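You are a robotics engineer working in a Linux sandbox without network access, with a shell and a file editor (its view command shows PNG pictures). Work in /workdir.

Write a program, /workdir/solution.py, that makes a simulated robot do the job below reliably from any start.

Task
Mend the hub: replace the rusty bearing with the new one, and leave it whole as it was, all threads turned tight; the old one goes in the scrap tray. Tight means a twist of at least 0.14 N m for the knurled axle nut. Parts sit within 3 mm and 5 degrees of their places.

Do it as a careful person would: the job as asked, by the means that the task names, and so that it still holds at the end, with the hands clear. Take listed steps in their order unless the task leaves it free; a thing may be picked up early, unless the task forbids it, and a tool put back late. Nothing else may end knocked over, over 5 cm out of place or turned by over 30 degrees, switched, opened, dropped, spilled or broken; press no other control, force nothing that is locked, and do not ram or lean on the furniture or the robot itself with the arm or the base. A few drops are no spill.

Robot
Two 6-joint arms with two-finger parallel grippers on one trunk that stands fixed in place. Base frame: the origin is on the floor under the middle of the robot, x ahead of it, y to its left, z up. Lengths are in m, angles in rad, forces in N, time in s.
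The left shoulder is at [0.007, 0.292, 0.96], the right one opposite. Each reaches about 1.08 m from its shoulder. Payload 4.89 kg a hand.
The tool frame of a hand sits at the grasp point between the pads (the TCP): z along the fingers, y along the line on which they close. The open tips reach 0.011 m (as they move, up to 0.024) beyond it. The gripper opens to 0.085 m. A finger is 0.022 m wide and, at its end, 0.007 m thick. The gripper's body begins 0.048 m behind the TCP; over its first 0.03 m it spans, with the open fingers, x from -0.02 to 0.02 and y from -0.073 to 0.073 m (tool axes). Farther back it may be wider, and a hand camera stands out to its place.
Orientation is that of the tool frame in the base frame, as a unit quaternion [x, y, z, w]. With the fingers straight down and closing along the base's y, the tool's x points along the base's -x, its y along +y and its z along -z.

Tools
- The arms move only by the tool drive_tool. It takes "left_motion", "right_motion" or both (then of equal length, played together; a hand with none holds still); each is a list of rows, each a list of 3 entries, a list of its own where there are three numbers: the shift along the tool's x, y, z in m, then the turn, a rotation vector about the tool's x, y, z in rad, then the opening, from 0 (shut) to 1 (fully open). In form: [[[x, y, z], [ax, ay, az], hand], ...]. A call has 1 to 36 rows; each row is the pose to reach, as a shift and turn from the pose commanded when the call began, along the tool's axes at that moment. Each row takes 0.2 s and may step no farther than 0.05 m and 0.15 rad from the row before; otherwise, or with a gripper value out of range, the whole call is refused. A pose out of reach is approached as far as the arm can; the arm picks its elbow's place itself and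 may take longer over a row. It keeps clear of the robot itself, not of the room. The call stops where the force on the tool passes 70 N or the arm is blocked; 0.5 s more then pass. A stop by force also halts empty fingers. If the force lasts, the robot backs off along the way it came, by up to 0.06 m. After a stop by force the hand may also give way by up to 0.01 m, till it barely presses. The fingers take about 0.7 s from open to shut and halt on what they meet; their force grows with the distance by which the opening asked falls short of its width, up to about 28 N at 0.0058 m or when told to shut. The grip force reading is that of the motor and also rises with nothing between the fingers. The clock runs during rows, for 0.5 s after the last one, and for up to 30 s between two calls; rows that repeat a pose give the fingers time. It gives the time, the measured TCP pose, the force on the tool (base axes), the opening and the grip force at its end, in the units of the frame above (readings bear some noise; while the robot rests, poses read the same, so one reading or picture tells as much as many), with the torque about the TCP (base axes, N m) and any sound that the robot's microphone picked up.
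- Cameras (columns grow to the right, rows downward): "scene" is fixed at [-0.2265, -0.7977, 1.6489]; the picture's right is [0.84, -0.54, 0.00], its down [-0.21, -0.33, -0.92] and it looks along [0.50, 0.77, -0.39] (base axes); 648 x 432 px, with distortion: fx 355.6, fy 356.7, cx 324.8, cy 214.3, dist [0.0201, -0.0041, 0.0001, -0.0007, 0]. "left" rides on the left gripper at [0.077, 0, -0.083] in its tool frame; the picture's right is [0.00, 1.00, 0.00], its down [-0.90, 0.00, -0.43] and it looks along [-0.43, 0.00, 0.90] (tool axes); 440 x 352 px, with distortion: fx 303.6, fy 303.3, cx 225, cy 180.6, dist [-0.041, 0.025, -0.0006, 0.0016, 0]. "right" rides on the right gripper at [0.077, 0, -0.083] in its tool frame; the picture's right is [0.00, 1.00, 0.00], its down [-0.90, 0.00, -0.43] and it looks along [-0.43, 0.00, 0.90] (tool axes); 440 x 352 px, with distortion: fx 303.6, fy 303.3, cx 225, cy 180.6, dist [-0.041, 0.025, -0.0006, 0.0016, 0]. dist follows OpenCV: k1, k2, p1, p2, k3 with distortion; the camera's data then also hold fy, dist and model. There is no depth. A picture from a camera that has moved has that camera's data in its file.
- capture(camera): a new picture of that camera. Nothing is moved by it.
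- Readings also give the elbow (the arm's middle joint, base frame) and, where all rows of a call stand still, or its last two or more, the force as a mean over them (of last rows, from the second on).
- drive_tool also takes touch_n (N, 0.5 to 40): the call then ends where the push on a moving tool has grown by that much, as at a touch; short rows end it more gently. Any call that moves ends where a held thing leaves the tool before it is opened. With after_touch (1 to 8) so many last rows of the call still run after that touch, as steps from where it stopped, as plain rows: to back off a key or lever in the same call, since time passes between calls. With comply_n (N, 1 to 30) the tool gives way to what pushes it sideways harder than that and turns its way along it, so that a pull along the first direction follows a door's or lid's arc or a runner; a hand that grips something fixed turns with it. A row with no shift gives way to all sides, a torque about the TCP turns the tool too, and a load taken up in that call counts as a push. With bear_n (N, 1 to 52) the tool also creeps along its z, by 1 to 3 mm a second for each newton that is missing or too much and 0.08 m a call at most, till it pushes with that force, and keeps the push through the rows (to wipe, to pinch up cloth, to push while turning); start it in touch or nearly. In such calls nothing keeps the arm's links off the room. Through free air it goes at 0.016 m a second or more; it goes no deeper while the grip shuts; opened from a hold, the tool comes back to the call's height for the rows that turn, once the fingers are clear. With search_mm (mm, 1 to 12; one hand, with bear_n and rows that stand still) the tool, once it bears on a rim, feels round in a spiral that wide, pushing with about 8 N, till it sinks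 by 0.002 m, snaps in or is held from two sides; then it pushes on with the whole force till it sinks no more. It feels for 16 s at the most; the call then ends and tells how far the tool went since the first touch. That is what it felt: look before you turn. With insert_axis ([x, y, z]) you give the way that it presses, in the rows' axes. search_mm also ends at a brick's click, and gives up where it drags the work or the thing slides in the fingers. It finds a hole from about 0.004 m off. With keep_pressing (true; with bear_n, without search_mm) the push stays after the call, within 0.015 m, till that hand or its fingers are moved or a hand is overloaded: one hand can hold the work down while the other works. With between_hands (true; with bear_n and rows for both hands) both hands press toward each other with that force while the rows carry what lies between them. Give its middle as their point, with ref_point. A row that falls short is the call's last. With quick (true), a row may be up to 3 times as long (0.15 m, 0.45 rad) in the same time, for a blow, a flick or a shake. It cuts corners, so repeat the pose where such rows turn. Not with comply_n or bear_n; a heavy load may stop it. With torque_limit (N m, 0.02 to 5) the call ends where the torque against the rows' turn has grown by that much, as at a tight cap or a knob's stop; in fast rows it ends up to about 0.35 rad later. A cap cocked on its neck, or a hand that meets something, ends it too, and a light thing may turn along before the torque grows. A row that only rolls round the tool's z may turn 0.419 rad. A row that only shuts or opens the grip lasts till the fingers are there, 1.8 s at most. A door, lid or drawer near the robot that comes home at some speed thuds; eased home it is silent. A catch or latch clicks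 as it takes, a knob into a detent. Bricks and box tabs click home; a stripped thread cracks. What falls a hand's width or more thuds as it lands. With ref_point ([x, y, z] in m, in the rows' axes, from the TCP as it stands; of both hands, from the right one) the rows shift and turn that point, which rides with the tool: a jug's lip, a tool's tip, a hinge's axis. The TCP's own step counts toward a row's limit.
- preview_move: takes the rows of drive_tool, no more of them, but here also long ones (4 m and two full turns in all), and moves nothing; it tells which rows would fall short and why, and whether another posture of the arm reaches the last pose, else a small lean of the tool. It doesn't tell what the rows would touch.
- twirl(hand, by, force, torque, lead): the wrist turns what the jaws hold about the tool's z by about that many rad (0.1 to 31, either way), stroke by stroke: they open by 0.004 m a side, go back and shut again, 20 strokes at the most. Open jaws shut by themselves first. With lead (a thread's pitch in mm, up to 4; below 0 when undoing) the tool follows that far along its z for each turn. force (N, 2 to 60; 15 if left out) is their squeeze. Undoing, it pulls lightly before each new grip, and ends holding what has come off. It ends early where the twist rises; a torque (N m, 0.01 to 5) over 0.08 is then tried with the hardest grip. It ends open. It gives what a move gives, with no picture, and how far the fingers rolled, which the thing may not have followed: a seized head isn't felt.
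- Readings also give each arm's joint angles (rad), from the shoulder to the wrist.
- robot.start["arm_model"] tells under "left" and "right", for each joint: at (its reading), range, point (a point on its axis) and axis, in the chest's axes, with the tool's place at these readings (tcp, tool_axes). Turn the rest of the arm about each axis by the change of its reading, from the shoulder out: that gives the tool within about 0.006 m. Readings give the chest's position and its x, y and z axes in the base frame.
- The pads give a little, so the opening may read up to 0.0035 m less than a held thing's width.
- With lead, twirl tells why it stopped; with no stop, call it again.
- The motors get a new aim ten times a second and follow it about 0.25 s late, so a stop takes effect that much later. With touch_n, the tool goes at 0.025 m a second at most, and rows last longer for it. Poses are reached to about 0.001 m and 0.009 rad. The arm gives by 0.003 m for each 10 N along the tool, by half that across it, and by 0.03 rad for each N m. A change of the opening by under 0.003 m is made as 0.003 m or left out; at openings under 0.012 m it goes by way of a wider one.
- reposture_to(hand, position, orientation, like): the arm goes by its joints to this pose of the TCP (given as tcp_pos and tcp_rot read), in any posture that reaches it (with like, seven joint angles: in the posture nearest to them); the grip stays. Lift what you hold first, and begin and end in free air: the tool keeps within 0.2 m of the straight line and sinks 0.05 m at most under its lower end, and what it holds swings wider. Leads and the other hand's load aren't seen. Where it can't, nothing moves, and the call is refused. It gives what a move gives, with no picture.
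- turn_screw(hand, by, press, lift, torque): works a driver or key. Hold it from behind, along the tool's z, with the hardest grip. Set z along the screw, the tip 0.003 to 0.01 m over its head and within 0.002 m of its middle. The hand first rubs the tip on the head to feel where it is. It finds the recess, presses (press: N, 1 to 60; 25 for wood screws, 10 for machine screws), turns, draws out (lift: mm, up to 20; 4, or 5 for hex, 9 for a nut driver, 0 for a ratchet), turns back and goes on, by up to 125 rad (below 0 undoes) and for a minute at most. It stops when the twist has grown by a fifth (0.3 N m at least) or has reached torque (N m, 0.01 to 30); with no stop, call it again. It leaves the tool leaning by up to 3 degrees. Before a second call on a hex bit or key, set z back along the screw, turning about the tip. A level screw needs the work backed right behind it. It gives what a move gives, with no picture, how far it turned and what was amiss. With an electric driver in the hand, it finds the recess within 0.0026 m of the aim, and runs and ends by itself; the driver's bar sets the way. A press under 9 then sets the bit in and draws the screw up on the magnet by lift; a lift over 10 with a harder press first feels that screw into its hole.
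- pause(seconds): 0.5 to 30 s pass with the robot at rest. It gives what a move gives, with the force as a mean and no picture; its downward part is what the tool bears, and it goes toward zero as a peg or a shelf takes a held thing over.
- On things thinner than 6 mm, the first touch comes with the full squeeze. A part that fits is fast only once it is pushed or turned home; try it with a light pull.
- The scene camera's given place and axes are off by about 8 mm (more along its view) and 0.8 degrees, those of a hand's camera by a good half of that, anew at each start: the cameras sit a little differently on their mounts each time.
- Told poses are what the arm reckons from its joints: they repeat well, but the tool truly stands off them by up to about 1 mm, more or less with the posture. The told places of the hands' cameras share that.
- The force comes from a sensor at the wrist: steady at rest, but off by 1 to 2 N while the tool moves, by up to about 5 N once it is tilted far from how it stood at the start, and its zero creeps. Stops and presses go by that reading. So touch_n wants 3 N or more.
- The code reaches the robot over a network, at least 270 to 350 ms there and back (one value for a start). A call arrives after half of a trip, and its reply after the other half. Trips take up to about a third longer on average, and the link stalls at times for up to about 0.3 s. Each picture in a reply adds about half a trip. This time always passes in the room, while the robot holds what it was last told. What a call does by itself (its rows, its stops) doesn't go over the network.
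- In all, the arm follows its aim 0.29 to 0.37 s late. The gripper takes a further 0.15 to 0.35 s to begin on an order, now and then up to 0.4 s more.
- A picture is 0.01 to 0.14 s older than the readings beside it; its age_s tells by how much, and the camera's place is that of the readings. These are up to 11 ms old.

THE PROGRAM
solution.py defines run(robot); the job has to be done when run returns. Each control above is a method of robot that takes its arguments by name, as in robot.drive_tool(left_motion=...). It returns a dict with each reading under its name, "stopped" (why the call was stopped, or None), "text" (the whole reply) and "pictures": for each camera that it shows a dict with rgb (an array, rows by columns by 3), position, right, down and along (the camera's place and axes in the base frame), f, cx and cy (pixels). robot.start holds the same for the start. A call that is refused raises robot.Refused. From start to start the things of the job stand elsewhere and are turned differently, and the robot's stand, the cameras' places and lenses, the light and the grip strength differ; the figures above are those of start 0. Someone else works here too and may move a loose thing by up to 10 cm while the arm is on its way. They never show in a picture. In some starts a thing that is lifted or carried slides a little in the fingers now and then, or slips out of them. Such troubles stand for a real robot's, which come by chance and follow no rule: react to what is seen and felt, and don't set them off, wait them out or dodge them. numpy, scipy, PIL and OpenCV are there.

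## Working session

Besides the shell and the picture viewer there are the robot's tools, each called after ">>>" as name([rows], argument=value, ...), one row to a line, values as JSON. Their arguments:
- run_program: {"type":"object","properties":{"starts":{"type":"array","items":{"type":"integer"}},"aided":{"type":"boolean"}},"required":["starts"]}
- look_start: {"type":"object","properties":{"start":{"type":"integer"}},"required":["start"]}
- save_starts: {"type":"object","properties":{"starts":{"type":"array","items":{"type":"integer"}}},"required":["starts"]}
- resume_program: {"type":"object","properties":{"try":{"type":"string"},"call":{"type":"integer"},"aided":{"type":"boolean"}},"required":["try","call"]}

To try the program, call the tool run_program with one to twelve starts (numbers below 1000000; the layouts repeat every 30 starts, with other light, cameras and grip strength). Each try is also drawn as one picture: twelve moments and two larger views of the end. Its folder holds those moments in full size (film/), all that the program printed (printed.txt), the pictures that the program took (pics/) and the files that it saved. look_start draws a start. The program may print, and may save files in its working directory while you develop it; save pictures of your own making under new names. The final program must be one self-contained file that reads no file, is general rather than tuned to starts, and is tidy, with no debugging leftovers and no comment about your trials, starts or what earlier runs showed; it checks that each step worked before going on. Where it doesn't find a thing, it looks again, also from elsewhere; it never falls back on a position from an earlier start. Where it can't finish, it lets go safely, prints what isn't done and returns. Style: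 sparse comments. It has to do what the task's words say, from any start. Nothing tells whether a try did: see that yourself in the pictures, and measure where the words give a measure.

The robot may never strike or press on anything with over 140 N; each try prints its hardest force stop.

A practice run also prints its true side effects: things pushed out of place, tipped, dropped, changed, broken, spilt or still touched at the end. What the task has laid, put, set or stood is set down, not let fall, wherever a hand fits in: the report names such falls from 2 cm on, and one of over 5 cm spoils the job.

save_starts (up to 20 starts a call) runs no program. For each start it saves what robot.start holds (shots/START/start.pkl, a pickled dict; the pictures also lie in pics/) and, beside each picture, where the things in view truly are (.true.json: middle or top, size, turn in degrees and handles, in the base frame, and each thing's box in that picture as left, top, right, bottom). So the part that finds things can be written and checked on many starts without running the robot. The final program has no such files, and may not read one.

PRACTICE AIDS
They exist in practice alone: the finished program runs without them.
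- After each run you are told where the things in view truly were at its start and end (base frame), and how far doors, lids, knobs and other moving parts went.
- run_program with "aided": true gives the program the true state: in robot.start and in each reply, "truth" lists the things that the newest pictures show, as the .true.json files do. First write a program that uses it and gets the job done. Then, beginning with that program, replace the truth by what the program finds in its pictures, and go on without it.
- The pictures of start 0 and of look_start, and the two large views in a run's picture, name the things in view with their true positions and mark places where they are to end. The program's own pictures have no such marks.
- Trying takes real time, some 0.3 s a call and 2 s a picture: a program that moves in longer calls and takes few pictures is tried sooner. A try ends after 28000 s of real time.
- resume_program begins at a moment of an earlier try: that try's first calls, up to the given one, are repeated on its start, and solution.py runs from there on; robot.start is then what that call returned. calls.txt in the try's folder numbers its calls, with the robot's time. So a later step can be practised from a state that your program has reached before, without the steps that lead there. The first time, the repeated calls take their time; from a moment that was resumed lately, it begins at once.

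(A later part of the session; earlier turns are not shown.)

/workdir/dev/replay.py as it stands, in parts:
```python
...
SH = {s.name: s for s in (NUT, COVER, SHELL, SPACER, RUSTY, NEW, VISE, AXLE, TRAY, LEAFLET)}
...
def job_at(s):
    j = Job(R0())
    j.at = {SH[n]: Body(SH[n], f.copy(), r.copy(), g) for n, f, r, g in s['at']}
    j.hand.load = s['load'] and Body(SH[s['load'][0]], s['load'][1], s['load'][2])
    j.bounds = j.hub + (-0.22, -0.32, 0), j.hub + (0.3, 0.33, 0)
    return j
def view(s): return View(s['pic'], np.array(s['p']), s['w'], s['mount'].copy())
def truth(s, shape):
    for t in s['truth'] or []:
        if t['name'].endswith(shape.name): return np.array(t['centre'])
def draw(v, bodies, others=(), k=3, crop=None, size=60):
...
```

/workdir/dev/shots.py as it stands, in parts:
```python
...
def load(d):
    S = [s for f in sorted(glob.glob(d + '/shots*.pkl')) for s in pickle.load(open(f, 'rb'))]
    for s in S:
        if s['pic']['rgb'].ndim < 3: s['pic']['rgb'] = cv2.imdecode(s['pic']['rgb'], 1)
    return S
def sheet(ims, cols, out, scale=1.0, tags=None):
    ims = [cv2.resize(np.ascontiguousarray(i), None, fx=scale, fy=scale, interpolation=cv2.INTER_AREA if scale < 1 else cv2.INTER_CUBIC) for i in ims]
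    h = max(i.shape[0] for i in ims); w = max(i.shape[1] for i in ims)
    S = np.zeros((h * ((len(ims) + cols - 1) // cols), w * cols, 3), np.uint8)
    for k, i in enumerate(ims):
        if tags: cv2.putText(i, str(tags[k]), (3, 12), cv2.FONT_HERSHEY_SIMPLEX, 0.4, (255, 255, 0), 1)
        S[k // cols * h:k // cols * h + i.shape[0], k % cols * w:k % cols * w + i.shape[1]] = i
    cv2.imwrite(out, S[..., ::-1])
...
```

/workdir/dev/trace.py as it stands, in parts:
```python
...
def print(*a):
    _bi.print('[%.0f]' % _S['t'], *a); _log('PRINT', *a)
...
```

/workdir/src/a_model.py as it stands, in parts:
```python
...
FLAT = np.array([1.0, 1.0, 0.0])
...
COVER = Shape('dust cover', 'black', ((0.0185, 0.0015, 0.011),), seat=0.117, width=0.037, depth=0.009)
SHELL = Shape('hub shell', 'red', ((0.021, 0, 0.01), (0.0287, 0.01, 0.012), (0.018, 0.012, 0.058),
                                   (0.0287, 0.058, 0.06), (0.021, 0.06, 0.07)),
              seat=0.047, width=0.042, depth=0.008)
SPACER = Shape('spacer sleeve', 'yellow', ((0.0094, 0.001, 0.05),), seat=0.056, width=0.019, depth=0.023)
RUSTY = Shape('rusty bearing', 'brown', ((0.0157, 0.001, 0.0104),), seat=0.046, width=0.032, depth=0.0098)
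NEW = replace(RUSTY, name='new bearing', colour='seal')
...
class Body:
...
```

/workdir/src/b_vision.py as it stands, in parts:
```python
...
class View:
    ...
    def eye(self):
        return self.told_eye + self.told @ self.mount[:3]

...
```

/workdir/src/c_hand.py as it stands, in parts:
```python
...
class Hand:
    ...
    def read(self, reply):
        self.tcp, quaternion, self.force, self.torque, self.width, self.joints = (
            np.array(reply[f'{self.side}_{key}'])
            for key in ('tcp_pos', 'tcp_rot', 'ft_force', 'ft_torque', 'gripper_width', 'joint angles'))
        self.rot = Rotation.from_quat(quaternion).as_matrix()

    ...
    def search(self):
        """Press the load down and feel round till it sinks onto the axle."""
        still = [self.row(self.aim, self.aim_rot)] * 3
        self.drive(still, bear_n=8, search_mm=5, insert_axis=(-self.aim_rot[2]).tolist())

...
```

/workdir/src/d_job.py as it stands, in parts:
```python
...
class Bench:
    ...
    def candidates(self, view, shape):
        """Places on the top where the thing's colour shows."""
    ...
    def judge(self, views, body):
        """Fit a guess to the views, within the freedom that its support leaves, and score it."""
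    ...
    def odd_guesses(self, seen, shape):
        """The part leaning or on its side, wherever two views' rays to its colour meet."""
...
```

```bash
cd /workdir && cat dev/shots.py; ls -la runs/020_start61 runs/019_start45 | head -60; python3 - <<'E'
import sys; sys.path.insert(0,'dev')
from shots import load
s=load('runs/020_start61')
print(len(s)); 
for t in s[-1]['truth']: print(t)
E
```

```text
import pickle, sys, numpy as np, cv2
import glob
def load(d):
    S = [s for f in sorted(glob.glob(d + '/shots*.pkl')) for s in pickle.load(open(f, 'rb'))]
    for s in S:
        if s['pic']['rgb'].ndim < 3: s['pic']['rgb'] = cv2.imdecode(s['pic']['rgb'], 1)
    return S
def sheet(ims, cols, out, scale=1.0, tags=None):
    ims = [cv2.resize(np.ascontiguousarray(i), None, fx=scale, fy=scale, interpolation=cv2.INTER_AREA if scale < 1 else cv2.INTER_CUBIC) for i in ims]
    h = max(i.shape[0] for i in ims); w = max(i.shape[1] for i in ims)
    S = np.zeros((h * ((len(ims) + cols - 1) // cols), w * cols, 3), np.uint8)
    for k, i in enumerate(ims):
        if tags: cv2.putText(i, str(tags[k]), (3, 12), cv2.FONT_HERSHEY_SIMPLEX, 0.4, (255, 255, 0), 1)
        S[k // cols * h:k // cols * h + i.shape[0], k % cols * w:k % cols * w + i.shape[1]] = i
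    cv2.imwrite(out, S[..., ::-1])
if __name__ == '__main__':
    S = load(sys.argv[1]); idx = eval(sys.argv[2]) if len(sys.argv) > 2 else range(len(S))
    sheet([S[i]['pic']['rgb'] for i in idx], int(sys.argv[3]), '/tmp/s.png', float(sys.argv[4]), ['%d %s' % (i, S[i]['tag']) for i in idx])
    print(len(S), [(i, s['tag']) for i, s in enumerate(S)])
runs/019_start45:
total 32136
drwxr-xr-x  2 agent agent     4096 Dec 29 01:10 .
drwxr-xr-x 64 agent agent     4096 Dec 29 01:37 ..
-rw-r--r--  1 agent agent     3899 Jan  1  1970 calls.txt
-rw-r--r--  1 agent agent  1293053 Jan  1  1970 film.png
-rw-r--r--  1 agent agent    15932 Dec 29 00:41 log.txt
-rw-r--r--  1 agent agent      394 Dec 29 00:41 printed.txt
-rw-r--r--  1 agent agent 28575231 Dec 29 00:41 shots.pkl
-rw-r--r--  1 agent agent    61195 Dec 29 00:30 solution.py
-rw-r--r--  1 agent agent  2937964 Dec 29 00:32 state_56.pkl

runs/020_start61:
total 129760
drwxr-xr-x  4 agent agent     4096 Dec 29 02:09 .
drwxr-xr-x 64 agent agent     4096 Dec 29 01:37 ..
-rw-r--r--  1 agent agent    19698 Jan  1  1970 calls.txt
-rw-r--r--  1 agent agent     1245 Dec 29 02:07 drops.txt
drwxr-xr-x  2 agent agent     4096 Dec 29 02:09 film
-rw-r--r--  1 agent agent  1359703 Jan  1  1970 film.png
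-rw-r--r--  1 agent agent    86866 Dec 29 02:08 log.txt
drwxr-xr-x  2 agent agent    20480 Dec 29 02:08 pics
-rw-r--r--  1 agent agent       28 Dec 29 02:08 printed.txt
-rw-r--r--  1 agent agent 23021636 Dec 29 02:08 shots00.pkl
-rw-r--r--  1 agent agent 22999409 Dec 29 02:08 shots01.pkl
-rw-r--r--  1 agent agent 11740599 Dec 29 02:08 shots02.pkl
-rw-r--r--  1 agent agent    64326 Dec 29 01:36 solution.py
-rw-r--r--  1 agent agent  2937964 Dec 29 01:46 state_133.pkl
-rw-r--r--  1 agent agent  2937803 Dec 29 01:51 state_256.pkl
-rw-r--r--  1 agent agent  2937790 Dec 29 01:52 state_286.pkl
-rw-r--r--  1 agent agent  2937790 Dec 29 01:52 state_303.pkl
-rw-r--r--  1 agent agent  2937790 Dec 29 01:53 state_325.pkl
-rw-r--r--  1 agent agent  2937790 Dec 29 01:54 state_352.pkl
-rw-r--r--  1 agent agent  2937803 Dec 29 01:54 state_364.pkl
-rw-r--r--  1 agent agent  2937803 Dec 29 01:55 state_375.pkl
-rw-r--r--  1 agent agent  2937803 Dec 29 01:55 state_386.pkl
-rw-r--r--  1 agent agent  2937790 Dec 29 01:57 state_443.pkl
-rw-r--r--  1 agent agent  2937964 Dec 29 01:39 state_50.pkl
-rw-r--r--  1 agent agent  2937626 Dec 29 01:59 state_519.pkl
-rw-r--r--  1 agent agent  2937613 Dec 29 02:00 state_549.pkl
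-rw-r--r--  1 agent agent  2937439 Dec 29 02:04 state_704.pkl
-rw-r--r--  1 agent agent  2937426 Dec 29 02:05 state_733.pkl
-rw-r--r--  1 agent agent  2937426 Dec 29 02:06 state_756.pkl
-rw-r--r--  1 agent agent  2937426 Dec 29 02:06 state_786.pkl
-rw-r--r--  1 agent agent  2937439 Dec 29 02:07 state_797.pkl
-rw-r--r--  1 agent agent  2937439 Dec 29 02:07 state_803.pkl
-rw-r--r--  1 agent agent  2937439 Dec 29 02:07 state_813.pkl
-rw-r--r--  1 agent agent  2937439 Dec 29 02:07 state_823.pkl
-rw-r--r--  1 agent agent  2937439 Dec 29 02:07 state_833.pkl
-rw-r--r--  1 agent agent  2937439 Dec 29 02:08 state_843.pkl
-rw-r--r--  1 agent agent  2937439 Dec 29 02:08 state_853.pkl
-rw-r--r--  1 agent agent  2937439 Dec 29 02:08 state_863.pkl
251
{'name': 'new bearing', 'centre': [0.534, -0.11, 0.862], 'size': [0.032, 0.032, 0.01], 'yaw': 136.0, 'tilt': 151, 'foot_top_z': [0.846, 0.877]}
{'name': 'hub shell', 'centre': [0.309, 0.144, 0.029], 'size': [0.058, 0.058, 0.07], 'yaw': -165.0, 'tilt': 90, 'foot_top_z': [-0.004, 0.062]}
{'name': 'dust cover', 'centre': [0.213, 0.126, 0.006], 'size': [0.037, 0.037, 0.011], 'yaw': 36.0, 'tilt': 180, 'foot_top_z': [0.0, 0.011]}
{'name': 'knurled axle nut', 'centre': [0.525, -0.144, 0.857], 'size': [0.029, 0.029, 0.014], 'yaw': 1.0, 'tilt': 180, 'foot_top_z': [0.85, 0.864]}
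{'name': 'rusty bearing', 'centre': [0.61, -0.179, 0.862], 'size': [0.032, 0.032, 0.01], 'yaw': -62.0, 'tilt': 31, 'foot_top_z': [0.847, 0.877]}
{'name': 'scrap', 'top': [0.63, -0.3, 0.854], 'size': [0.094, 0.079], 'yaw': -90.0}
{'name': 'axle vise', 'centre': [0.59, -0.11, 0.922], 'size': [0.12, 0.09, 0.145], 'yaw': -90.0, 'tilt': 0, 'foot_top_z': [0.85, 0.995]}
{'name': 'scrap tray', 'centre': [0.63, -0.3, 0.861], 'size': [0.1, 0.085, 0.022], 'yaw': -90.0, 'tilt': 0, 'foot_top_z': [0.85, 0.872]}
{'name': 'leaflet', 'centre': [0.865, -0.2, 0.978], 'size': [0.4, 0.188, 0.257], 'yaw': -92.0, 'tilt': 0, 'foot_top_z': [0.85, 1.107]}
{'name': 'tumble dryer program dial', 'centre': [0.381, -0.105, 0.776], 'handles': [[0.379, -0.105, 0.776]], 'moves': 'turns', 'axis': [1.0, 0.0, 0.0], 'pivot': [0.391, -0.105, 0.776], 'now': -0.0, 'shut_open': [0.0, 315.0]}
{'name': 'tumble dryer water tank', 'centre': [0.463, 0.079, 0.768], 'handles': [[0.367, 0.08, 0.751]], 'moves': 'slides', 'axis': [-1.0, 0.0, 0.0], 'now': 0.0, 'shut_open': [0.0, 0.2]}
{'name': 'laundry tablet', 'centre': [0.927, 0.05, 0.862], 'size': [0.036, 0.026, 0.016], 'yaw': 90.0, 'tilt': 0, 'foot_top_z': [0.854, 0.87]}
{'name': 'laundry tablet', 'centre': [0.96, 0.05, 0.862], 'size': [0.036, 0.026, 0.016], 'yaw': 90.0, 'tilt': 0, 'foot_top_z': [0.854, 0.87]}
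{'name': 'tablet tray', 'centre': [0.96, 0.05, 0.857], 'size': [0.075, 0.12, 0.014], 'yaw': 90.0, 'tilt': 0, 'foot_top_z': [0.85, 0.864]}
```

```bash
cd /workdir && grep -h -i "slipped\|shifted" runs/018_*/log.txt runs/019_*/log.txt | grep PRINT; for r in runs/018_* runs/019_*; do grep -H "PRINT" $r/log.txt | grep -v mended | cut -c1-150; done
```

```text
 537.3    PRINT Setback: the rusty bearing slipped.
 574.1    PRINT Setback: the new bearing slipped.
 744.8    PRINT Setback: the hub shell slipped.
 714.1    PRINT Setback: the new bearing slipped.
 403.6    PRINT Setback: the axle nut slipped.
 644.2    PRINT Setback: the new bearing has shifted in the fingers.
 648.7    PRINT Setback: the new bearing has shifted in the fingers.
 693.2    PRINT Setback: the new bearing has shifted in the fingers.
runs/018_start32/log.txt: 349.2    PRINT Setback: stopped in row 3 (right hand): the force on the tool passed its limit at 70 N (the readings are from
runs/018_start32/log.txt: 353.9      PRINT Setback: stopped in row 5 (right hand): the force on the tool passed its limit at 98 N (the readings are fr
runs/018_start32/log.txt: 358.4      PRINT Setback: stopped in row 5 (right hand): the force on the tool passed its limit at 113 N (the readings are f
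runs/018_start32/log.txt: 363.2      PRINT Setback: stopped in row 5 (right hand): the force on the tool passed its limit at 101 N (the readings are f
runs/018_start32/log.txt: 363.2  PRINT Stopped, as the hand could not be freed. Not done: take off the axle nut; take off the dust cover; take off the
runs/018_start32/log.txt: 367.7    PRINT Setback: stopped in row 5 (right hand): the force on the tool passed its limit at 95 N (the readings are from
runs/018_start32/log.txt: 372.3    PRINT Setback: stopped in row 5 (right hand): the force on the tool passed its limit at 99 N (the readings are from
runs/018_start32/log.txt: 376.9    PRINT Setback: stopped in row 5 (right hand): the force on the tool passed its limit at 105 N (the readings are fro
runs/018_start32/log.txt: 376.9  PRINT The hand could not be put away: the hand could not be freed.
runs/018_start39/log.txt: 537.3    PRINT Setback: the rusty bearing slipped.
runs/018_start43/log.txt: 654.6    PRINT Setback: the hub shell was missed.
runs/018_start56/log.txt: 574.1    PRINT Setback: the new bearing slipped.
runs/018_start56/log.txt: 592.5    PRINT Setback: the new bearing has been moved.
runs/018_start56/log.txt: 744.8    PRINT Setback: the hub shell slipped.
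runs/018_start74/log.txt: 740.0    PRINT Setback: the axle nut has been moved.
runs/019_start38/log.txt: 714.1    PRINT Setback: the new bearing slipped.
runs/019_start45/log.txt: 403.6    PRINT Setback: the axle nut slipped.
runs/019_start45/log.txt: 520.0  PRINT Stopped, as the axle nut was not found. Not done: take off the axle nut; take off the dust cover; take off the 
runs/019_start49/log.txt: 644.2    PRINT Setback: the new bearing has shifted in the fingers.
runs/019_start54/log.txt: 648.7    PRINT Setback: the new bearing has shifted in the fingers.
runs/019_start59/log.txt: 693.2    PRINT Setback: the new bearing has shifted in the fingers.
```

```bash
cd /workdir && cat > dev/odd.py <<'E'
exec(open('/workdir/dev/replay.py').read())
import re
def cases(run):
    """(time, name, [shot indices of each inspect pair]) after each drop"""
    out = []; cur = None; pair = None
    for l in open(run + '/log.txt'):
        m = re.match(r'\s*([\d.]+)\s+DROP (.*) 0\.\d+ 0\.', l)
        if m: cur = [float(m[1]), m[2], []]; out.append(cur); continue
        if cur is None: continue
        if re.search(r'\d\s+inspect ', l): pair = []; cur[2].append(pair)
        m = re.search(r'capture (\d+)', l)
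        if m and pair is not None: pair.append(int(m[1]))
        if '= inspect' in l: pair = None
        if '= locate' in l and 'vise' not in l or '! locate' in l: cur = None; pair = None
    return out
E
python3 - <<'E'
exec(open('/workdir/dev/odd.py').read())
want={61:[1600,1643],65:[1785,2140],76:[512,1625,1756,2292],81:[1001,1215]}
ims=[];tags=[]
for st,ts in want.items():
    run='/workdir/runs/020_start%d'%st; S=load(run)
    for t,name,pairs in cases(run):
        if any(abs(t-x)<2 for x in ts):
            print(st,t,name,pairs)
            for i in pairs[-1][-2:]:
                s=S[i]; v=view(s); p=truth(s,SH[name])
                ims.append(draw(v,[],k=2,crop=p,size=70) if p is not None else s['pic']['rgb'][:280,:280]); tags.append('%d %.0f %s #%d'%(st,t,name,i))
sheet(ims,5,'/tmp/s.png',1.0,tags)
E
```

```text
61 1599.8 rusty bearing [[216, 217]]
61 1643.3 new bearing [[221, 222, 223, 224]]
65 1784.9 rusty bearing [[217, 218, 219, 220]]
65 2140.3 spacer sleeve [[260, 261, 262, 263]]
76 512.0 axle nut [[32, 33, 34, 35, 36], [37, 38], [39, 40, 41, 42, 43], [44, 45, 46, 47], [48, 49, 50, 51, 52], [53, 54, 55, 56]]
76 1624.8 new bearing [[214, 215, 216], [217, 218, 219], [220, 221, 222], [223, 224, 225], [226, 227, 228], [229, 230, 231, 232, 233], [234, 235, 236], [237, 238], [239, 240]]
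76 1756.5 rusty bearing [[244, 245]]
76 2292.1 spacer sleeve [[338, 339, 340, 341]]
81 1001.3 dust cover [[159, 160, 161, 162]]
81 1214.7 dust cover [[185, 186, 187, 188]]
```

View /tmp/s.png

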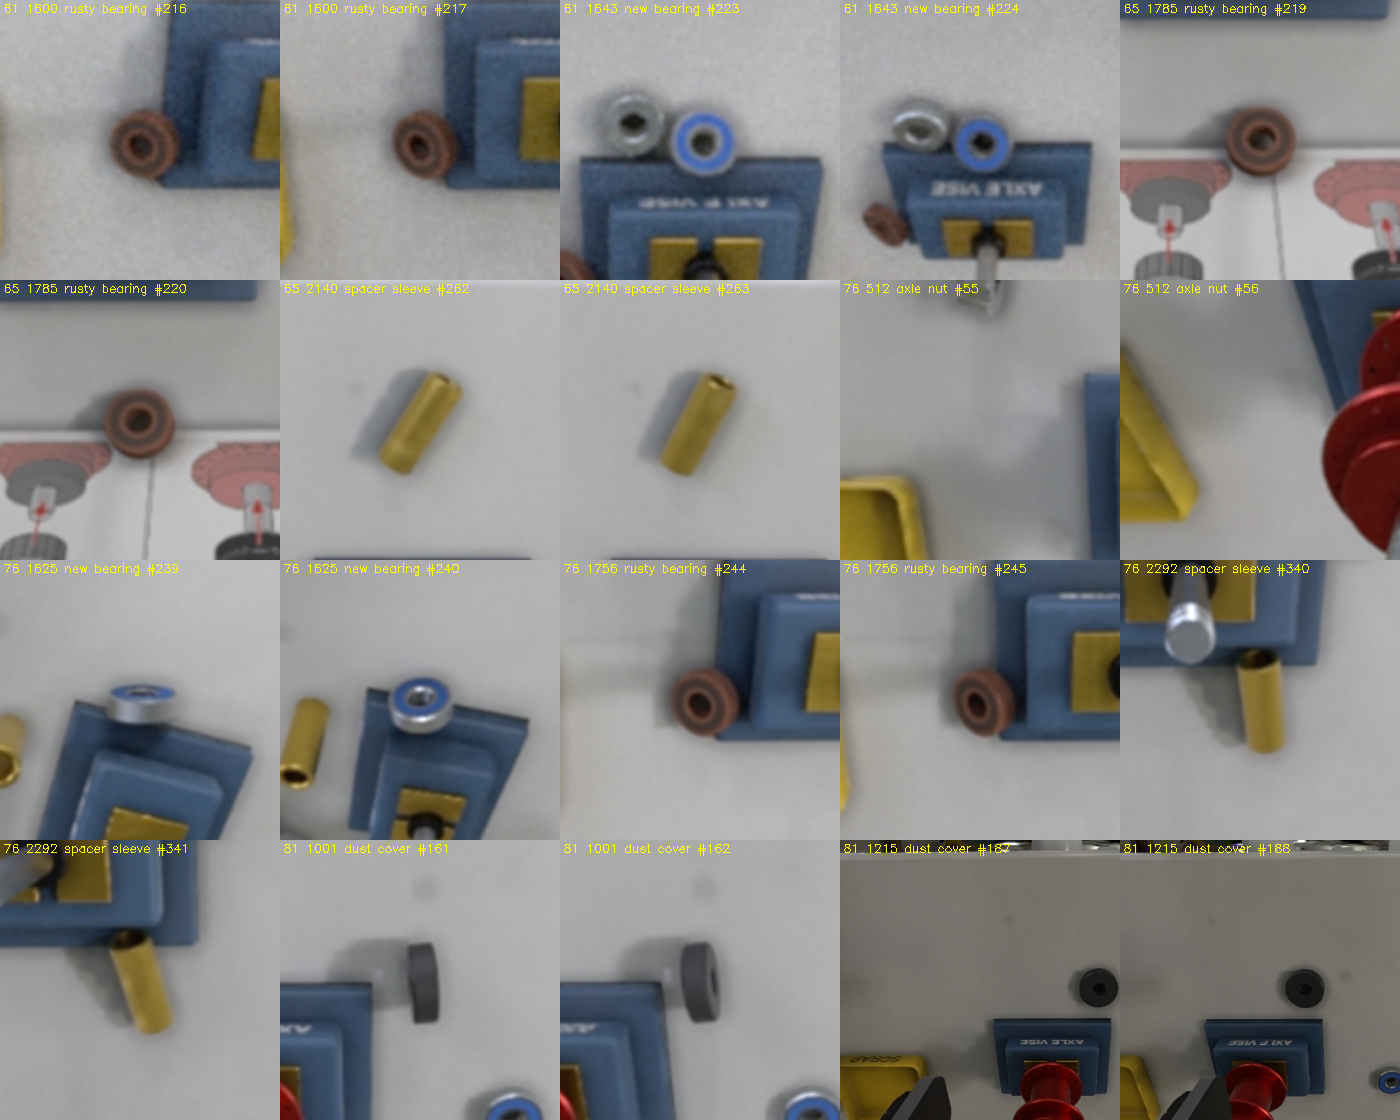

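```bash
cd /workdir && python3 - <<'E'
import re,glob,collections,numpy as np
D=collections.defaultdict(list)
for f in glob.glob('runs/01[89]_*/log.txt'):
    last={}
    for l in open(f):
        m=re.search(r'= judge ([\d.]+) <(.*?) \[(.*?)\] tilt ([\d.]+)( G)?',l)
        if m: last.setdefault(m[2],[]).append((float(m[1]),m[3],m[5]))
        m=re.search(r'= inspect <(.*?) \[(.*?)\] tilt ([\d.]+)( G)?',l)
        if m:
            c=[s for s,p,g in last.get(m[1],[]) if p==m[2]]
            if c: D[m[1],m[4]].append(max(c))
            last={}
for k,v in sorted(D.items(),key=str): print(k,len(v),np.round(np.percentile(v,[0,5,25,50,100]),2))
E
python3 - <<'E'
exec(open('/workdir/dev/odd.py').read())
want={61:[(217,RUSTY),(224,NEW)],65:[(220,RUSTY),(263,SPACER)],76:[(240,NEW),(245,RUSTY),(341,SPACER)],81:[(162,COVER)]}
for st,cs in want.items():
    S=load('/workdir/runs/020_start%d'%st)
    for i,shape in cs:
        j=job_at(S[i]); vs=[view(S[i-1]),view(S[i])]; tr=truth(S[i],shape)
        seen=[(v,p) for v in vs for p in j.candidates(v,shape)]
        t=time.process_time()
        a=[(j.judge(vs,b),b) for b in [Body(shape,p*FLAT+Z*j.top,np.eye(3),True) for _,p in seen]]
        o=[(j.judge(vs,b),b) for b in j.odd_guesses(seen,shape)]
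        print(st,i,shape.name,'true',tr,[x['tilt'] for x in S[i]['truth'] if x['name']==shape.name],'cpu %.1f'%(time.process_time()-t),len(o))
        for s,b in sorted(a,key=lambda x:-x[0])[:1]+sorted(o,key=lambda x:-x[0])[:4]: print('    %.2f'%s,b.grounded,np.round((b.middle-tr)*1000,1),'tilt %.0f'%np.degrees(b.tilt), np.round(b.rot[:,2],2))
E
```

```text
('axle nut', ' G') 25 [0.76 0.76 0.78 0.81 0.88]
('axle nut', None) 94 [0.65 0.76 0.81 0.85 0.95]
('dust cover', ' G') 24 [1. 1. 1. 1. 1.]
('dust cover', None) 24 [0.67 0.75 0.79 0.84 0.9 ]
('hub shell', ' G') 26 [0.96 0.96 0.97 0.97 0.99]
('hub shell', None) 24 [0.97 0.97 0.98 0.99 1.  ]
('new bearing', ' G') 32 [0.67 0.7  0.72 0.76 0.87]
('new bearing', None) 12 [0.74 0.74 0.77 0.78 0.82]
('rusty bearing', ' G') 22 [0.63 0.74 0.8  0.84 0.93]
('rusty bearing', None) 15 [0.69 0.71 0.74 0.79 0.88]
('scrap tray', ' G') 27 [0.72 0.78 0.85 0.87 0.93]
('spacer sleeve', ' G') 24 [0.91 0.93 0.94 0.95 0.98]
('spacer sleeve', None) 24 [0.84 0.86 0.88 0.91 0.96]
61 217 rusty bearing true [ 0.61  -0.179  0.862] [31] cpu 2.0 21
    0.90 True [ 2.9  1.4 -6. ] tilt 0 [0. 0. 1.]
    0.94 False [ 0.8  1.4 -0.1] tilt 10 [-0.07  0.15  0.99]
    0.94 False [0.3 1.3 2.1] tilt 32 [ 0.11 -0.52  0.85]
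    0.93 False [0.2 1.4 2. ] tilt 31 [ 0.05 -0.51  0.86]
    0.93 False [0.1 1.3 2.5] tilt 34 [ 0.04 -0.56  0.83]
61 224 new bearing true [ 0.534 -0.11   0.862] [151] cpu 3.1 21
    0.68 True [ 2.4  1.  -6. ] tilt 0 [0. 0. 1.]
    0.93 False [0.1 0.6 3.5] tilt 49 [-0.74  0.16  0.66]
    0.90 False [0.5 1.  3.1] tilt 53 [-0.8  0.   0.6]
    0.89 False [1.7 1.  1.5] tilt 46 [-0.71  0.01  0.7 ]
    0.88 False [1.6 0.5 1.6] tilt 45 [-0.69  0.14  0.71]
65 220 rusty bearing true [ 0.79  -0.103  0.864] [138] cpu 1.8 21
    0.68 True [ 2.3 -0.4 -8.7] tilt 0 [0. 0. 1.]
    0.96 False [-1.4 -0.9  5.2] tilt 23 [-0.15  0.36  0.92]
    0.96 False [-1.3 -0.5  5.1] tilt 32 [-0.24 -0.47  0.85]
    0.96 False [-1.3 -0.9  5.3] tilt 31 [-0.38  0.35  0.86]
    0.95 False [-1.1 -0.6  4.9] tilt 37 [-0.53 -0.28  0.8 ]
65 263 spacer sleeve true [ 0.562 -0.115  0.859] [90] cpu 2.9 42
    0.43 True [-0.4 -1.1 16.1] tilt 0 [0. 0. 1.]
    0.99 False [ 0.6 -1.4  3.4] tilt 80 [-0.87  0.46  0.17]
    0.99 False [-0.4 -0.7  2. ] tilt 76 [ 0.83 -0.5   0.24]
    0.99 False [ 0.6 -1.4  3.2] tilt 82 [-0.88  0.46  0.14]
    0.99 False [-0.2 -0.9  2.9] tilt 84 [-0.88  0.47  0.11]
76 240 new bearing true [ 0.523 -0.09   0.866] [90] cpu 3.4 21
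    0.52 True [ -0.6  -2.8 -10.4] tilt 0 [0. 0. 1.]
    0.08 False [ -5.7 -19.4  -9.6] tilt 70 [-0.92  0.18  0.34]
    0.06 False [ -6.4 -10.6  -0.8] tilt 78 [-0.97  0.15  0.22]
    0.05 False [ -1.1 -15.1  -1.5] tilt 22 [0.28 0.25 0.93]
    0.05 False [ -1.9 -20.1   0.7] tilt 65 [0.31 0.85 0.43]
76 245 rusty bearing true [ 0.563 -0.227  0.863] [37] cpu 2.3 21
    0.93 True [ 2.4  1.5 -7.4] tilt 0 [0. 0. 1.]
    0.96 False [-0.4  0.9  1.5] tilt 39 [ 0.02 -0.62  0.78]
    0.95 False [-0.6  0.9  2. ] tilt 42 [-0.03 -0.67  0.74]
    0.94 False [-0.3  0.9  1.3] tilt 37 [ 0.06 -0.59  0.8 ]
    0.93 False [-0.3  0.9  1.5] tilt 36 [ 0.1  -0.58  0.81]
76 341 spacer sleeve true [ 0.601 -0.126  0.866] [72] cpu 6.6 63
    0.47 True [ 1.5 -0.8  9.4] tilt 0 [0. 0. 1.]
    0.91 False [ 0.8 -0.1  0.8] tilt 70 [-0.93 -0.15  0.34]
    0.91 False [ 0.7 -0.1  0.7] tilt 71 [-0.93 -0.15  0.33]
    0.91 False [-0.2 -0.3  0.8] tilt 72 [-0.94 -0.16  0.3 ]
    0.90 False [-0.2 -0.3  0.9] tilt 72 [-0.94 -0.15  0.31]
81 162 dust cover true [ 0.689 -0.027  0.869] [90] cpu 4.5 42
    0.12 True [  5.6  -8.2 -13.1] tilt 0 [0. 0. 1.]
    0.98 False [-0.9  0.7  3.5] tilt 90 [ 0.09 -1.    0.  ]
    0.84 False [-2.7 -1.1  9.3] tilt 81 [-0.16  0.97  0.16]
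    0.79 False [-3.2 -1.1 10.5] tilt 80 [-0.14  0.97  0.18]
    0.75 False [ 2.4 -1.4 -5.4] tilt 68 [-0.06 -0.93  0.37]
```

```bash
cd /workdir && python3 - <<'E'
exec(open('/workdir/dev/odd.py').read())
ims=[];tags=[]
for st,ts in {76:[1395],63:[1371]}.items():
    run='/workdir/runs/020_start%d'%st; S=load(run)
    for t,name,pairs in cases(run):
        if any(abs(t-x)<2 for x in ts):
            print(st,t,name,pairs)
            for i in range(pairs[-1][-2],pairs[-1][-2]+6):
                s=S[i]; v=view(s); at={n:(f,r) for n,f,r,g in S[min(i+1,len(S)-1)]['at']}
                p=truth(s,SHELL) if st==76 else (at['hub shell'][0]+Z*.035 if 'hub shell' in at else s['p'])
                ims.append(draw(v,[],k=2,crop=p,size=70)); tags.append('%d %.0f %s #%d'%(st,t,name,i))
sheet(ims,6,'/tmp/s.png',1.0,tags)
import json
for k in range(30):
    T=json.load(open(glob.glob('/workdir/shots/%d/**/*scene*.true.json'%k,recursive=True)[0]))
    T=T if isinstance(T,list) else T['things']
    d={t['name']:t for t in T}
    h=np.array(d['axle vise']['centre']); n=d.get('new bearing',{}).get('centre'); 
    print(k,h[:2],d['axle vise']['yaw'],None if n is None else np.round(np.array(n)-h,3)[:2], np.round(np.array(d['scrap tray']['centre'])-h,3)[:2] if 'scrap tray' in d else None)
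E
```

```text
76 1395.0 hub shell [[188, 189, 190], [191, 192]]
63 1370.8 hub shell [[218, 219, 220, 221]]Traceback (most recent call last):
  File "<stdin>", line 18, in <module>
KeyError: 'axle vise'
```

View /tmp/s.png

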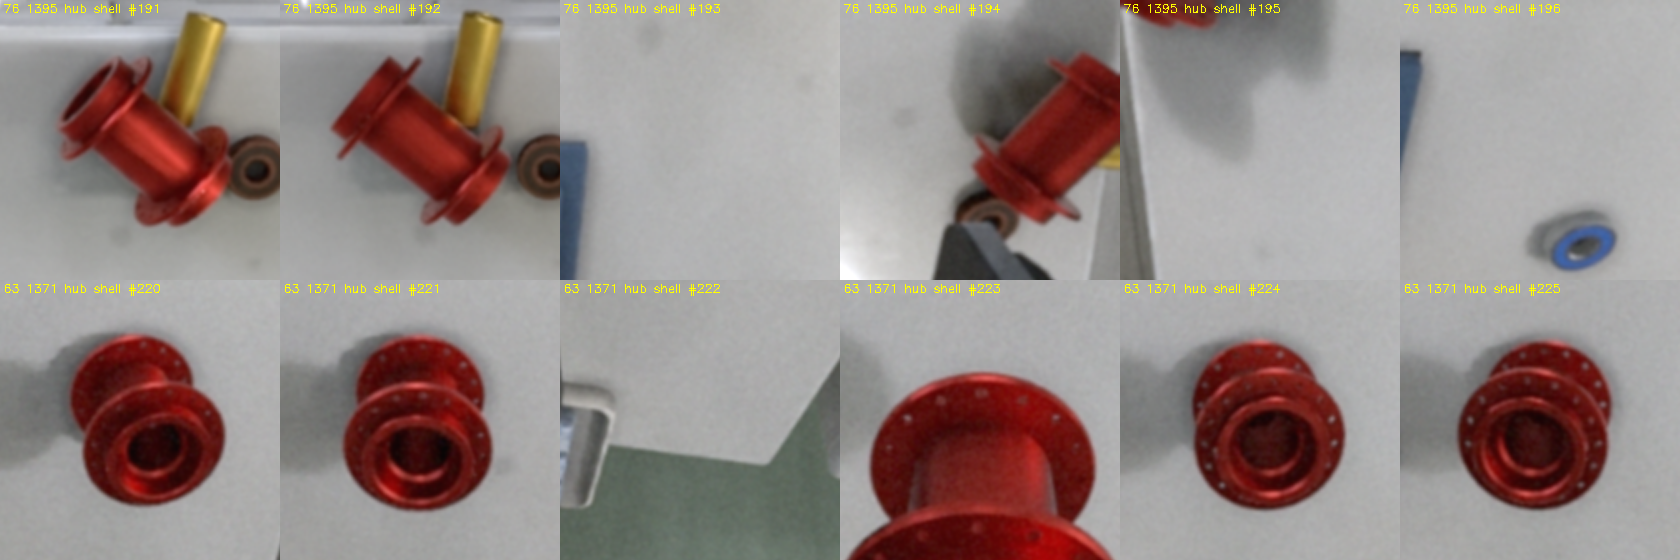

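```bash
cd /workdir && python3 - <<'E'
exec(open('/workdir/dev/odd.py').read())
ims=[];tags=[]
for st in (63,76,61):
    run='/workdir/runs/020_start%d'%st; S=load(run); k=0
    lines=open(run+'/log.txt').read().split('\n')
    for n,l in enumerate(lines):
        if re.search(r'\d\s+inspect hub shell',l) and k<3:
            idx=[int(m[1]) for x in lines[n:n+6] for m in [re.search(r'capture (\d+)',x)] if m][:2]; k+=1
            for i in idx:
                s=S[i]; at={n:(f,r) for n,f,r,g in s['at']}
                ims.append(draw(view(s),[],k=3,crop=at['hub shell'][0]+Z*.05,size=46)); tags.append('%d #%d t%s'%(st,i,s['tag']))
sheet(ims,6,'/tmp/s.png',1.0,tags)
import json
for k in range(30):
    d={}
    for f in glob.glob('/workdir/shots/%d/**/*.true.json'%k,recursive=True):
        T=json.load(open(f)); T=T if isinstance(T,list) else T['things']
        d.update({t['name']:t for t in T})
    if 'axle vise' not in d: print(k,list(d)); continue
    h=np.array(d['axle vise']['centre']); n=d.get('new bearing',{}).get('centre'); 
    print(k,h[:2],d['axle vise']['yaw'],None if n is None else np.round(np.array(n)-h,3)[:2], np.round(np.array(d['scrap tray']['centre'])-h,3)[:2] if 'scrap tray' in d else None)
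E
```

```text
0 ['new bearing', 'hub shell', 'dust cover', 'knurled axle nut', 'scrap', 'tumble dryer water tank', 'foot pump pedal', 'tumble dryer start button', 'tumble dryer power button', 'tumble dryer program dial', 'washing machine start button']
1 [ 0.59 -0.11] -90.0 [-0.01   0.137] [ 0.04 -0.19]
2 ['new bearing', 'hub shell', 'scrap', 'foot pump pedal', 'scrap tray', 'tumble dryer start button']
3 ['new bearing', 'hub shell', 'dust cover', 'knurled axle nut', 'scrap', 'foot pump pedal', 'tumble dryer start button', 'tumble dryer power button', 'scrap tray']
4 [ 0.69 -0.16] -90.0 [-0.099  0.133] [ 0.04 -0.19]
5 [ 0.69 -0.11] -90.0 [-0.002  0.108] [ 0.04 -0.19]
6 ['new bearing', 'hub shell', 'dust cover', 'knurled axle nut', 'scrap']
7 [ 0.64 -0.11] -90.0 [0.129 0.171] [ 0.04 -0.19]
8 [ 0.64 -0.11] -90.0 [0.102 0.105] None
9 [ 0.69 -0.16] -90.0 [-0.119 -0.029] [ 0.04 -0.19]
10 [ 0.59 -0.21] -90.0 [-0.013  0.104] [ 0.04 -0.19]
11 [ 0.69 -0.16] -90.0 [0.074 0.222] [ 0.04 -0.19]
12 [ 0.64 -0.11] -90.0 [0.076 0.121] [ 0.04 -0.19]
13 [ 0.64 -0.11] -90.0 [-0.128  0.068] [ 0.04 -0.19]
14 [ 0.64 -0.11] -90.0 [0.022 0.175] [ 0.04 -0.19]
15 [ 0.64 -0.11] -90.0 [-0.008  0.167] [ 0.04 -0.19]
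16 [ 0.54 -0.16] -90.0 [0.046 0.16 ] [ 0.04 -0.19]
17 ['new bearing', 'hub shell', 'dust cover', 'knurled axle nut', 'scrap', 'scrap tray', 'foot pump pedal']
18 [ 0.64 -0.11] -90.0 [-0.007  0.207] [ 0.04 -0.19]
19 [ 0.64 -0.11] -90.0 [-0.085  0.04 ] [ 0.04 -0.19]
20 [ 0.64 -0.11] -90.0 [-0.006  0.128] [ 0.04 -0.19]
21 ['new bearing', 'hub shell', 'dust cover', 'knurled axle nut', 'scrap', 'washing machine start button', 'tumble dryer water tank', 'tumble dryer power button', 'tumble dryer start button', 'foot pump pedal', 'scrap tray', 'washing machine power button']
22 [ 0.74 -0.11] -90.0 [-0.064  0.135] [ 0.04 -0.19]
23 [ 0.54 -0.21] -90.0 [-0.065  0.108] [ 0.04 -0.19]
24 [ 0.69 -0.21] -90.0 [-0.126  0.075] [ 0.04 -0.19]
25 [ 0.54 -0.16] -90.0 [0.009 0.104] [ 0.04 -0.19]
26 [ 0.74 -0.11] -90.0 [0.001 0.14 ] [ 0.04 -0.19]
27 [ 0.64 -0.11] -90.0 [0.062 0.165] [ 0.04 -0.19]
28 [ 0.59 -0.11] -90.0 [0.02  0.146] [ 0.04 -0.19]
29 [ 0.64 -0.11] -90.0 [-0.095  0.056] [ 0.04 -0.19]
```

View /tmp/s.png

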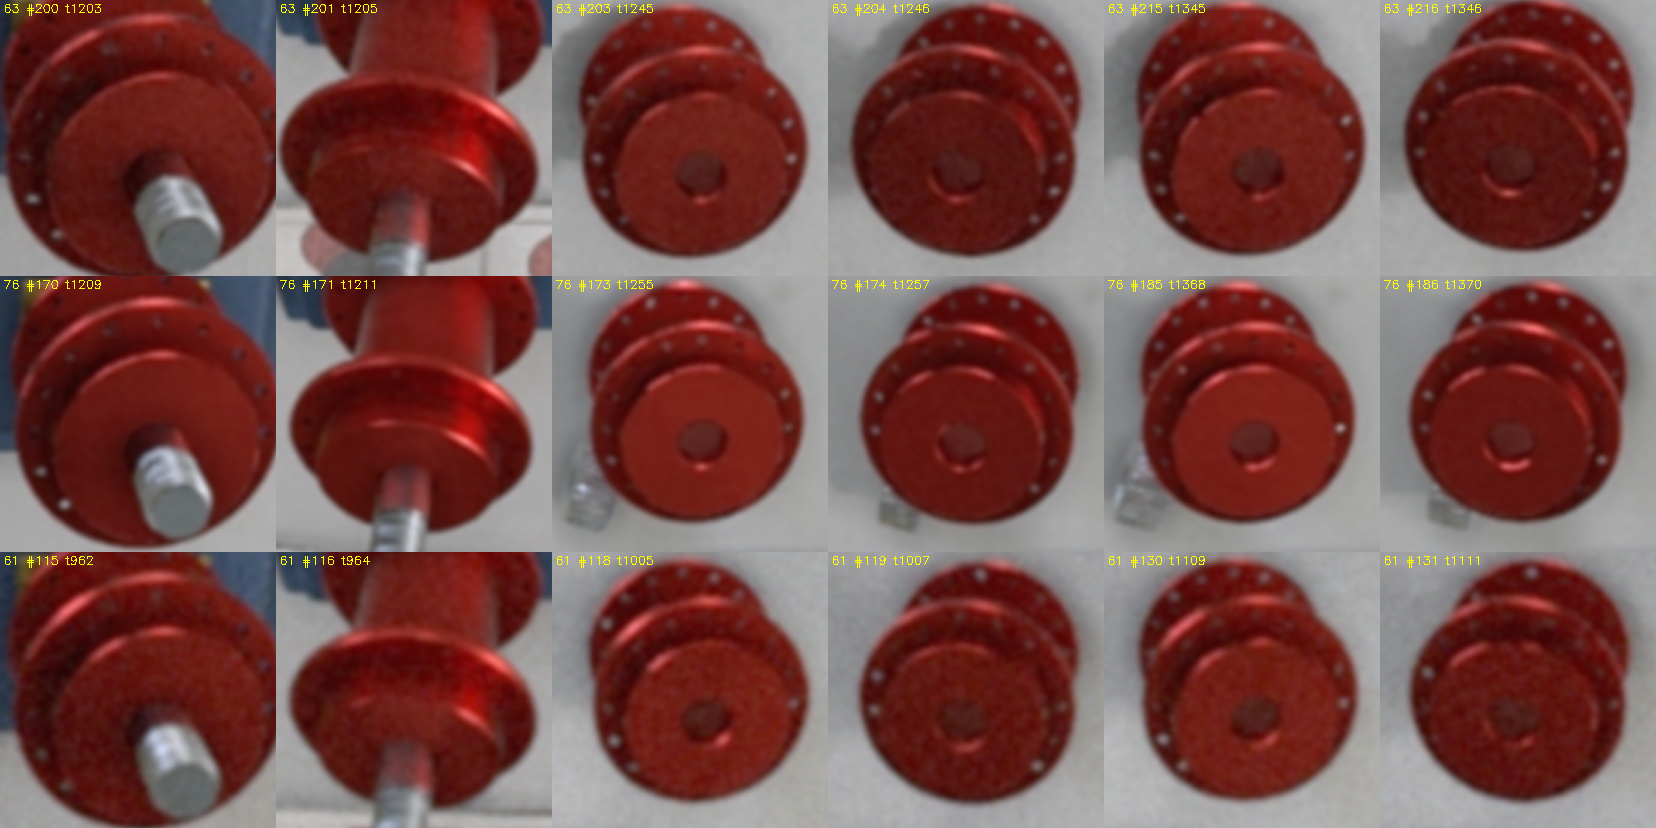

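```bash
cd /workdir && awk '$1>=2140 && $1<=2185' runs/020_start65/log.txt | grep -v "preview" | awk '!/judge/ || c++<14 || /tilt 0.00/' | cut -c1-190 | head -50; echo; tail -22 runs/020_start81/log.txt | cut -c1-200; echo; tail -12 runs/020_start63/log.txt | cut -c1-200
```

```text
2140.3  DROP spacer sleeve 0.03 0.05773044361093095
2143.2  #1059 pause {'seconds': 2} p [0.6234, -0.0705, 1.0573] F [-0.3, -0.2, -0.1] Tz -0.02 w 0.0276 
2143.2  recover
2146.2  locate spacer sleeve
2146.2    inspect spacer sleeve [ 0.6406 -0.0808  0.8751]
2148.3      #1063 capture 260
2150.6      #1065 capture 261
2150.6      = judge 1.00 <axle vise [ 0.6906 -0.1104  0.8501] tilt 0.00>
2150.6      = judge 0.66 <spacer sleeve [ 0.5537 -0.1113  0.8501] tilt 0.00 G err_mm [-8.3  3.7 16.1]>
2150.6      = judge 0.69 <spacer sleeve [ 0.5503 -0.1094  0.8501] tilt 0.00 G err_mm [-11.7   5.6  16.1]>
2153.6      #1067 capture 262
2155.5      #1069 capture 263
2155.5      = judge 0.60 <spacer sleeve [ 0.5493 -0.1091  0.8501] tilt 0.00 G err_mm [-12.7   5.9  16.1]>
2155.5    = inspect <spacer sleeve [ 0.5493 -0.1091  0.8501] tilt 0.00 G err_mm [-12.7   5.9  16.1]> cpu 0.8
2155.5  = locate <spacer sleeve [ 0.5493 -0.1091  0.8501] tilt 0.00 G err_mm [-12.7   5.9  16.1]> cpu 0.8
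2155.5  until spacer sleeve fn fn
2155.5    use right
2155.5    locate spacer sleeve
2155.5      inspect spacer sleeve [ 0.5493 -0.1091  0.8751]
2157.6        #1071 capture 264
2159.5        #1073 capture 265
2159.5        = judge 0.55 <spacer sleeve [ 0.5493 -0.1089  0.8501] tilt 0.00 G err_mm [-12.7   6.1  16.1]>
2159.5      = inspect <spacer sleeve [ 0.5493 -0.1089  0.8501] tilt 0.00 G err_mm [-12.7   6.1  16.1]> cpu 0.2
2159.5    = locate <spacer sleeve [ 0.5493 -0.1089  0.8501] tilt 0.00 G err_mm [-12.7   6.1  16.1]> cpu 0.2
2159.5  take <spacer sleeve [ 0.5493 -0.1089  0.8501] tilt 0.00 G err_mm [-12.7   6.1  16.1]> (0)
2159.5    reach_round <spacer sleeve [ 0.5493 -0.1089  0.8501] tilt 0.00 G err_mm [-12.7   6.1  16.1]> (0)
2159.5      grip_for right <spacer sleeve [ 0.5493 -0.1089  0.8501] tilt 0.00 G err_mm [-12.7   6.1  16.1]> (0)
2159.5      = grip_for ([ 0.5493 -0.1089  0.9005], R(z=[ 0.  0. -1.] y=[0. 1. 0.]), 0.0330) cpu 0.0
2167.4      #1076 drive_tool {'touch_n': 7} p [0.5485, -0.1086, 0.9411] F [-0.2, 0.3, 0.2] Tz -0.02 w 0.0331 
2167.4      #1077 capture 266
2171.6      #1078 drive_tool {'touch_n': 6} p [0.5486, -0.1084, 0.9054] F [-0.8, 0.6, 0.0] Tz -0.01 w 0.0331 
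2179.5  ! take Mishap the spacer sleeve was missed
2179.5  PRINT Setback: the spacer sleeve was missed.
2179.5  recover
2183.9  until spacer sleeve fn fn
2183.9    use right
2183.9    locate spacer sleeve
2183.9      inspect spacer sleeve [ 0.5493 -0.1085  0.8751]

  File "solution.py", line 1210, in g
    try: r = f(self, *a, **k)
             ~^^^^^^^^^^^^^^^
  File "solution.py", line 991, in park
    self.take_anyhow(body)
    ~~~~~~~~~~~~~~~~^^^^^^
  File "solution.py", line 981, in take_anyhow
    return self.take(body, (SLANT,) if shape in (RUSTY, NEW) else (0,))
           ~~~~~~~~~^^^^^^^^^^^^^^^^^^^^^^^^^^^^^^^^^^^^^^^^^^^^^^^^^^^
  File "solution.py", line 1210, in g
    try: r = f(self, *a, **k)
             ~^^^^^^^^^^^^^^^
  File "solution.py", line 914, in take
    self.reach_round(body, pitches)
    ~~~~~~~~~~~~~~~~^^^^^^^^^^^^^^^
  File "solution.py", line 1210, in g
    try: r = f(self, *a, **k)
             ~^^^^^^^^^^^^^^^
  File "solution.py", line 893, in reach_round
    raise Failure(f'there is no way to grip the {shape.name}')
<run_path>.Failure: there is no way to grip the spacer sleeve


1469.0  Traceback (most recent call last):
  File "solution.py", line 1265, in run
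    try: globals().get('_experiment', _run)(_Proxy(robot))
         ~~~~~~~~~~~~~~~~~~~~~~~~~~~~~~~~~~^^^^^^^^^^^^^^^
  File "solution.py", line 1311, in _experiment
    trials((SHELL, SPACER, NEW, RUSTY), 16)
    ~~~~~~^^^^^^^^^^^^^^^^^^^^^^^^^^^^^^^^^
  File "solution.py", line 1298, in trials
    tr = _S['full'].get(_TN.get(shape.name, shape.name)); res += ' | true %s tilt %s' % (np.array(tr[1]['centre']) - job.hub, tr[1].get('tilt'))
                                                                                                  ~~^^^
TypeError: 'NoneType' object is not subscriptable
```

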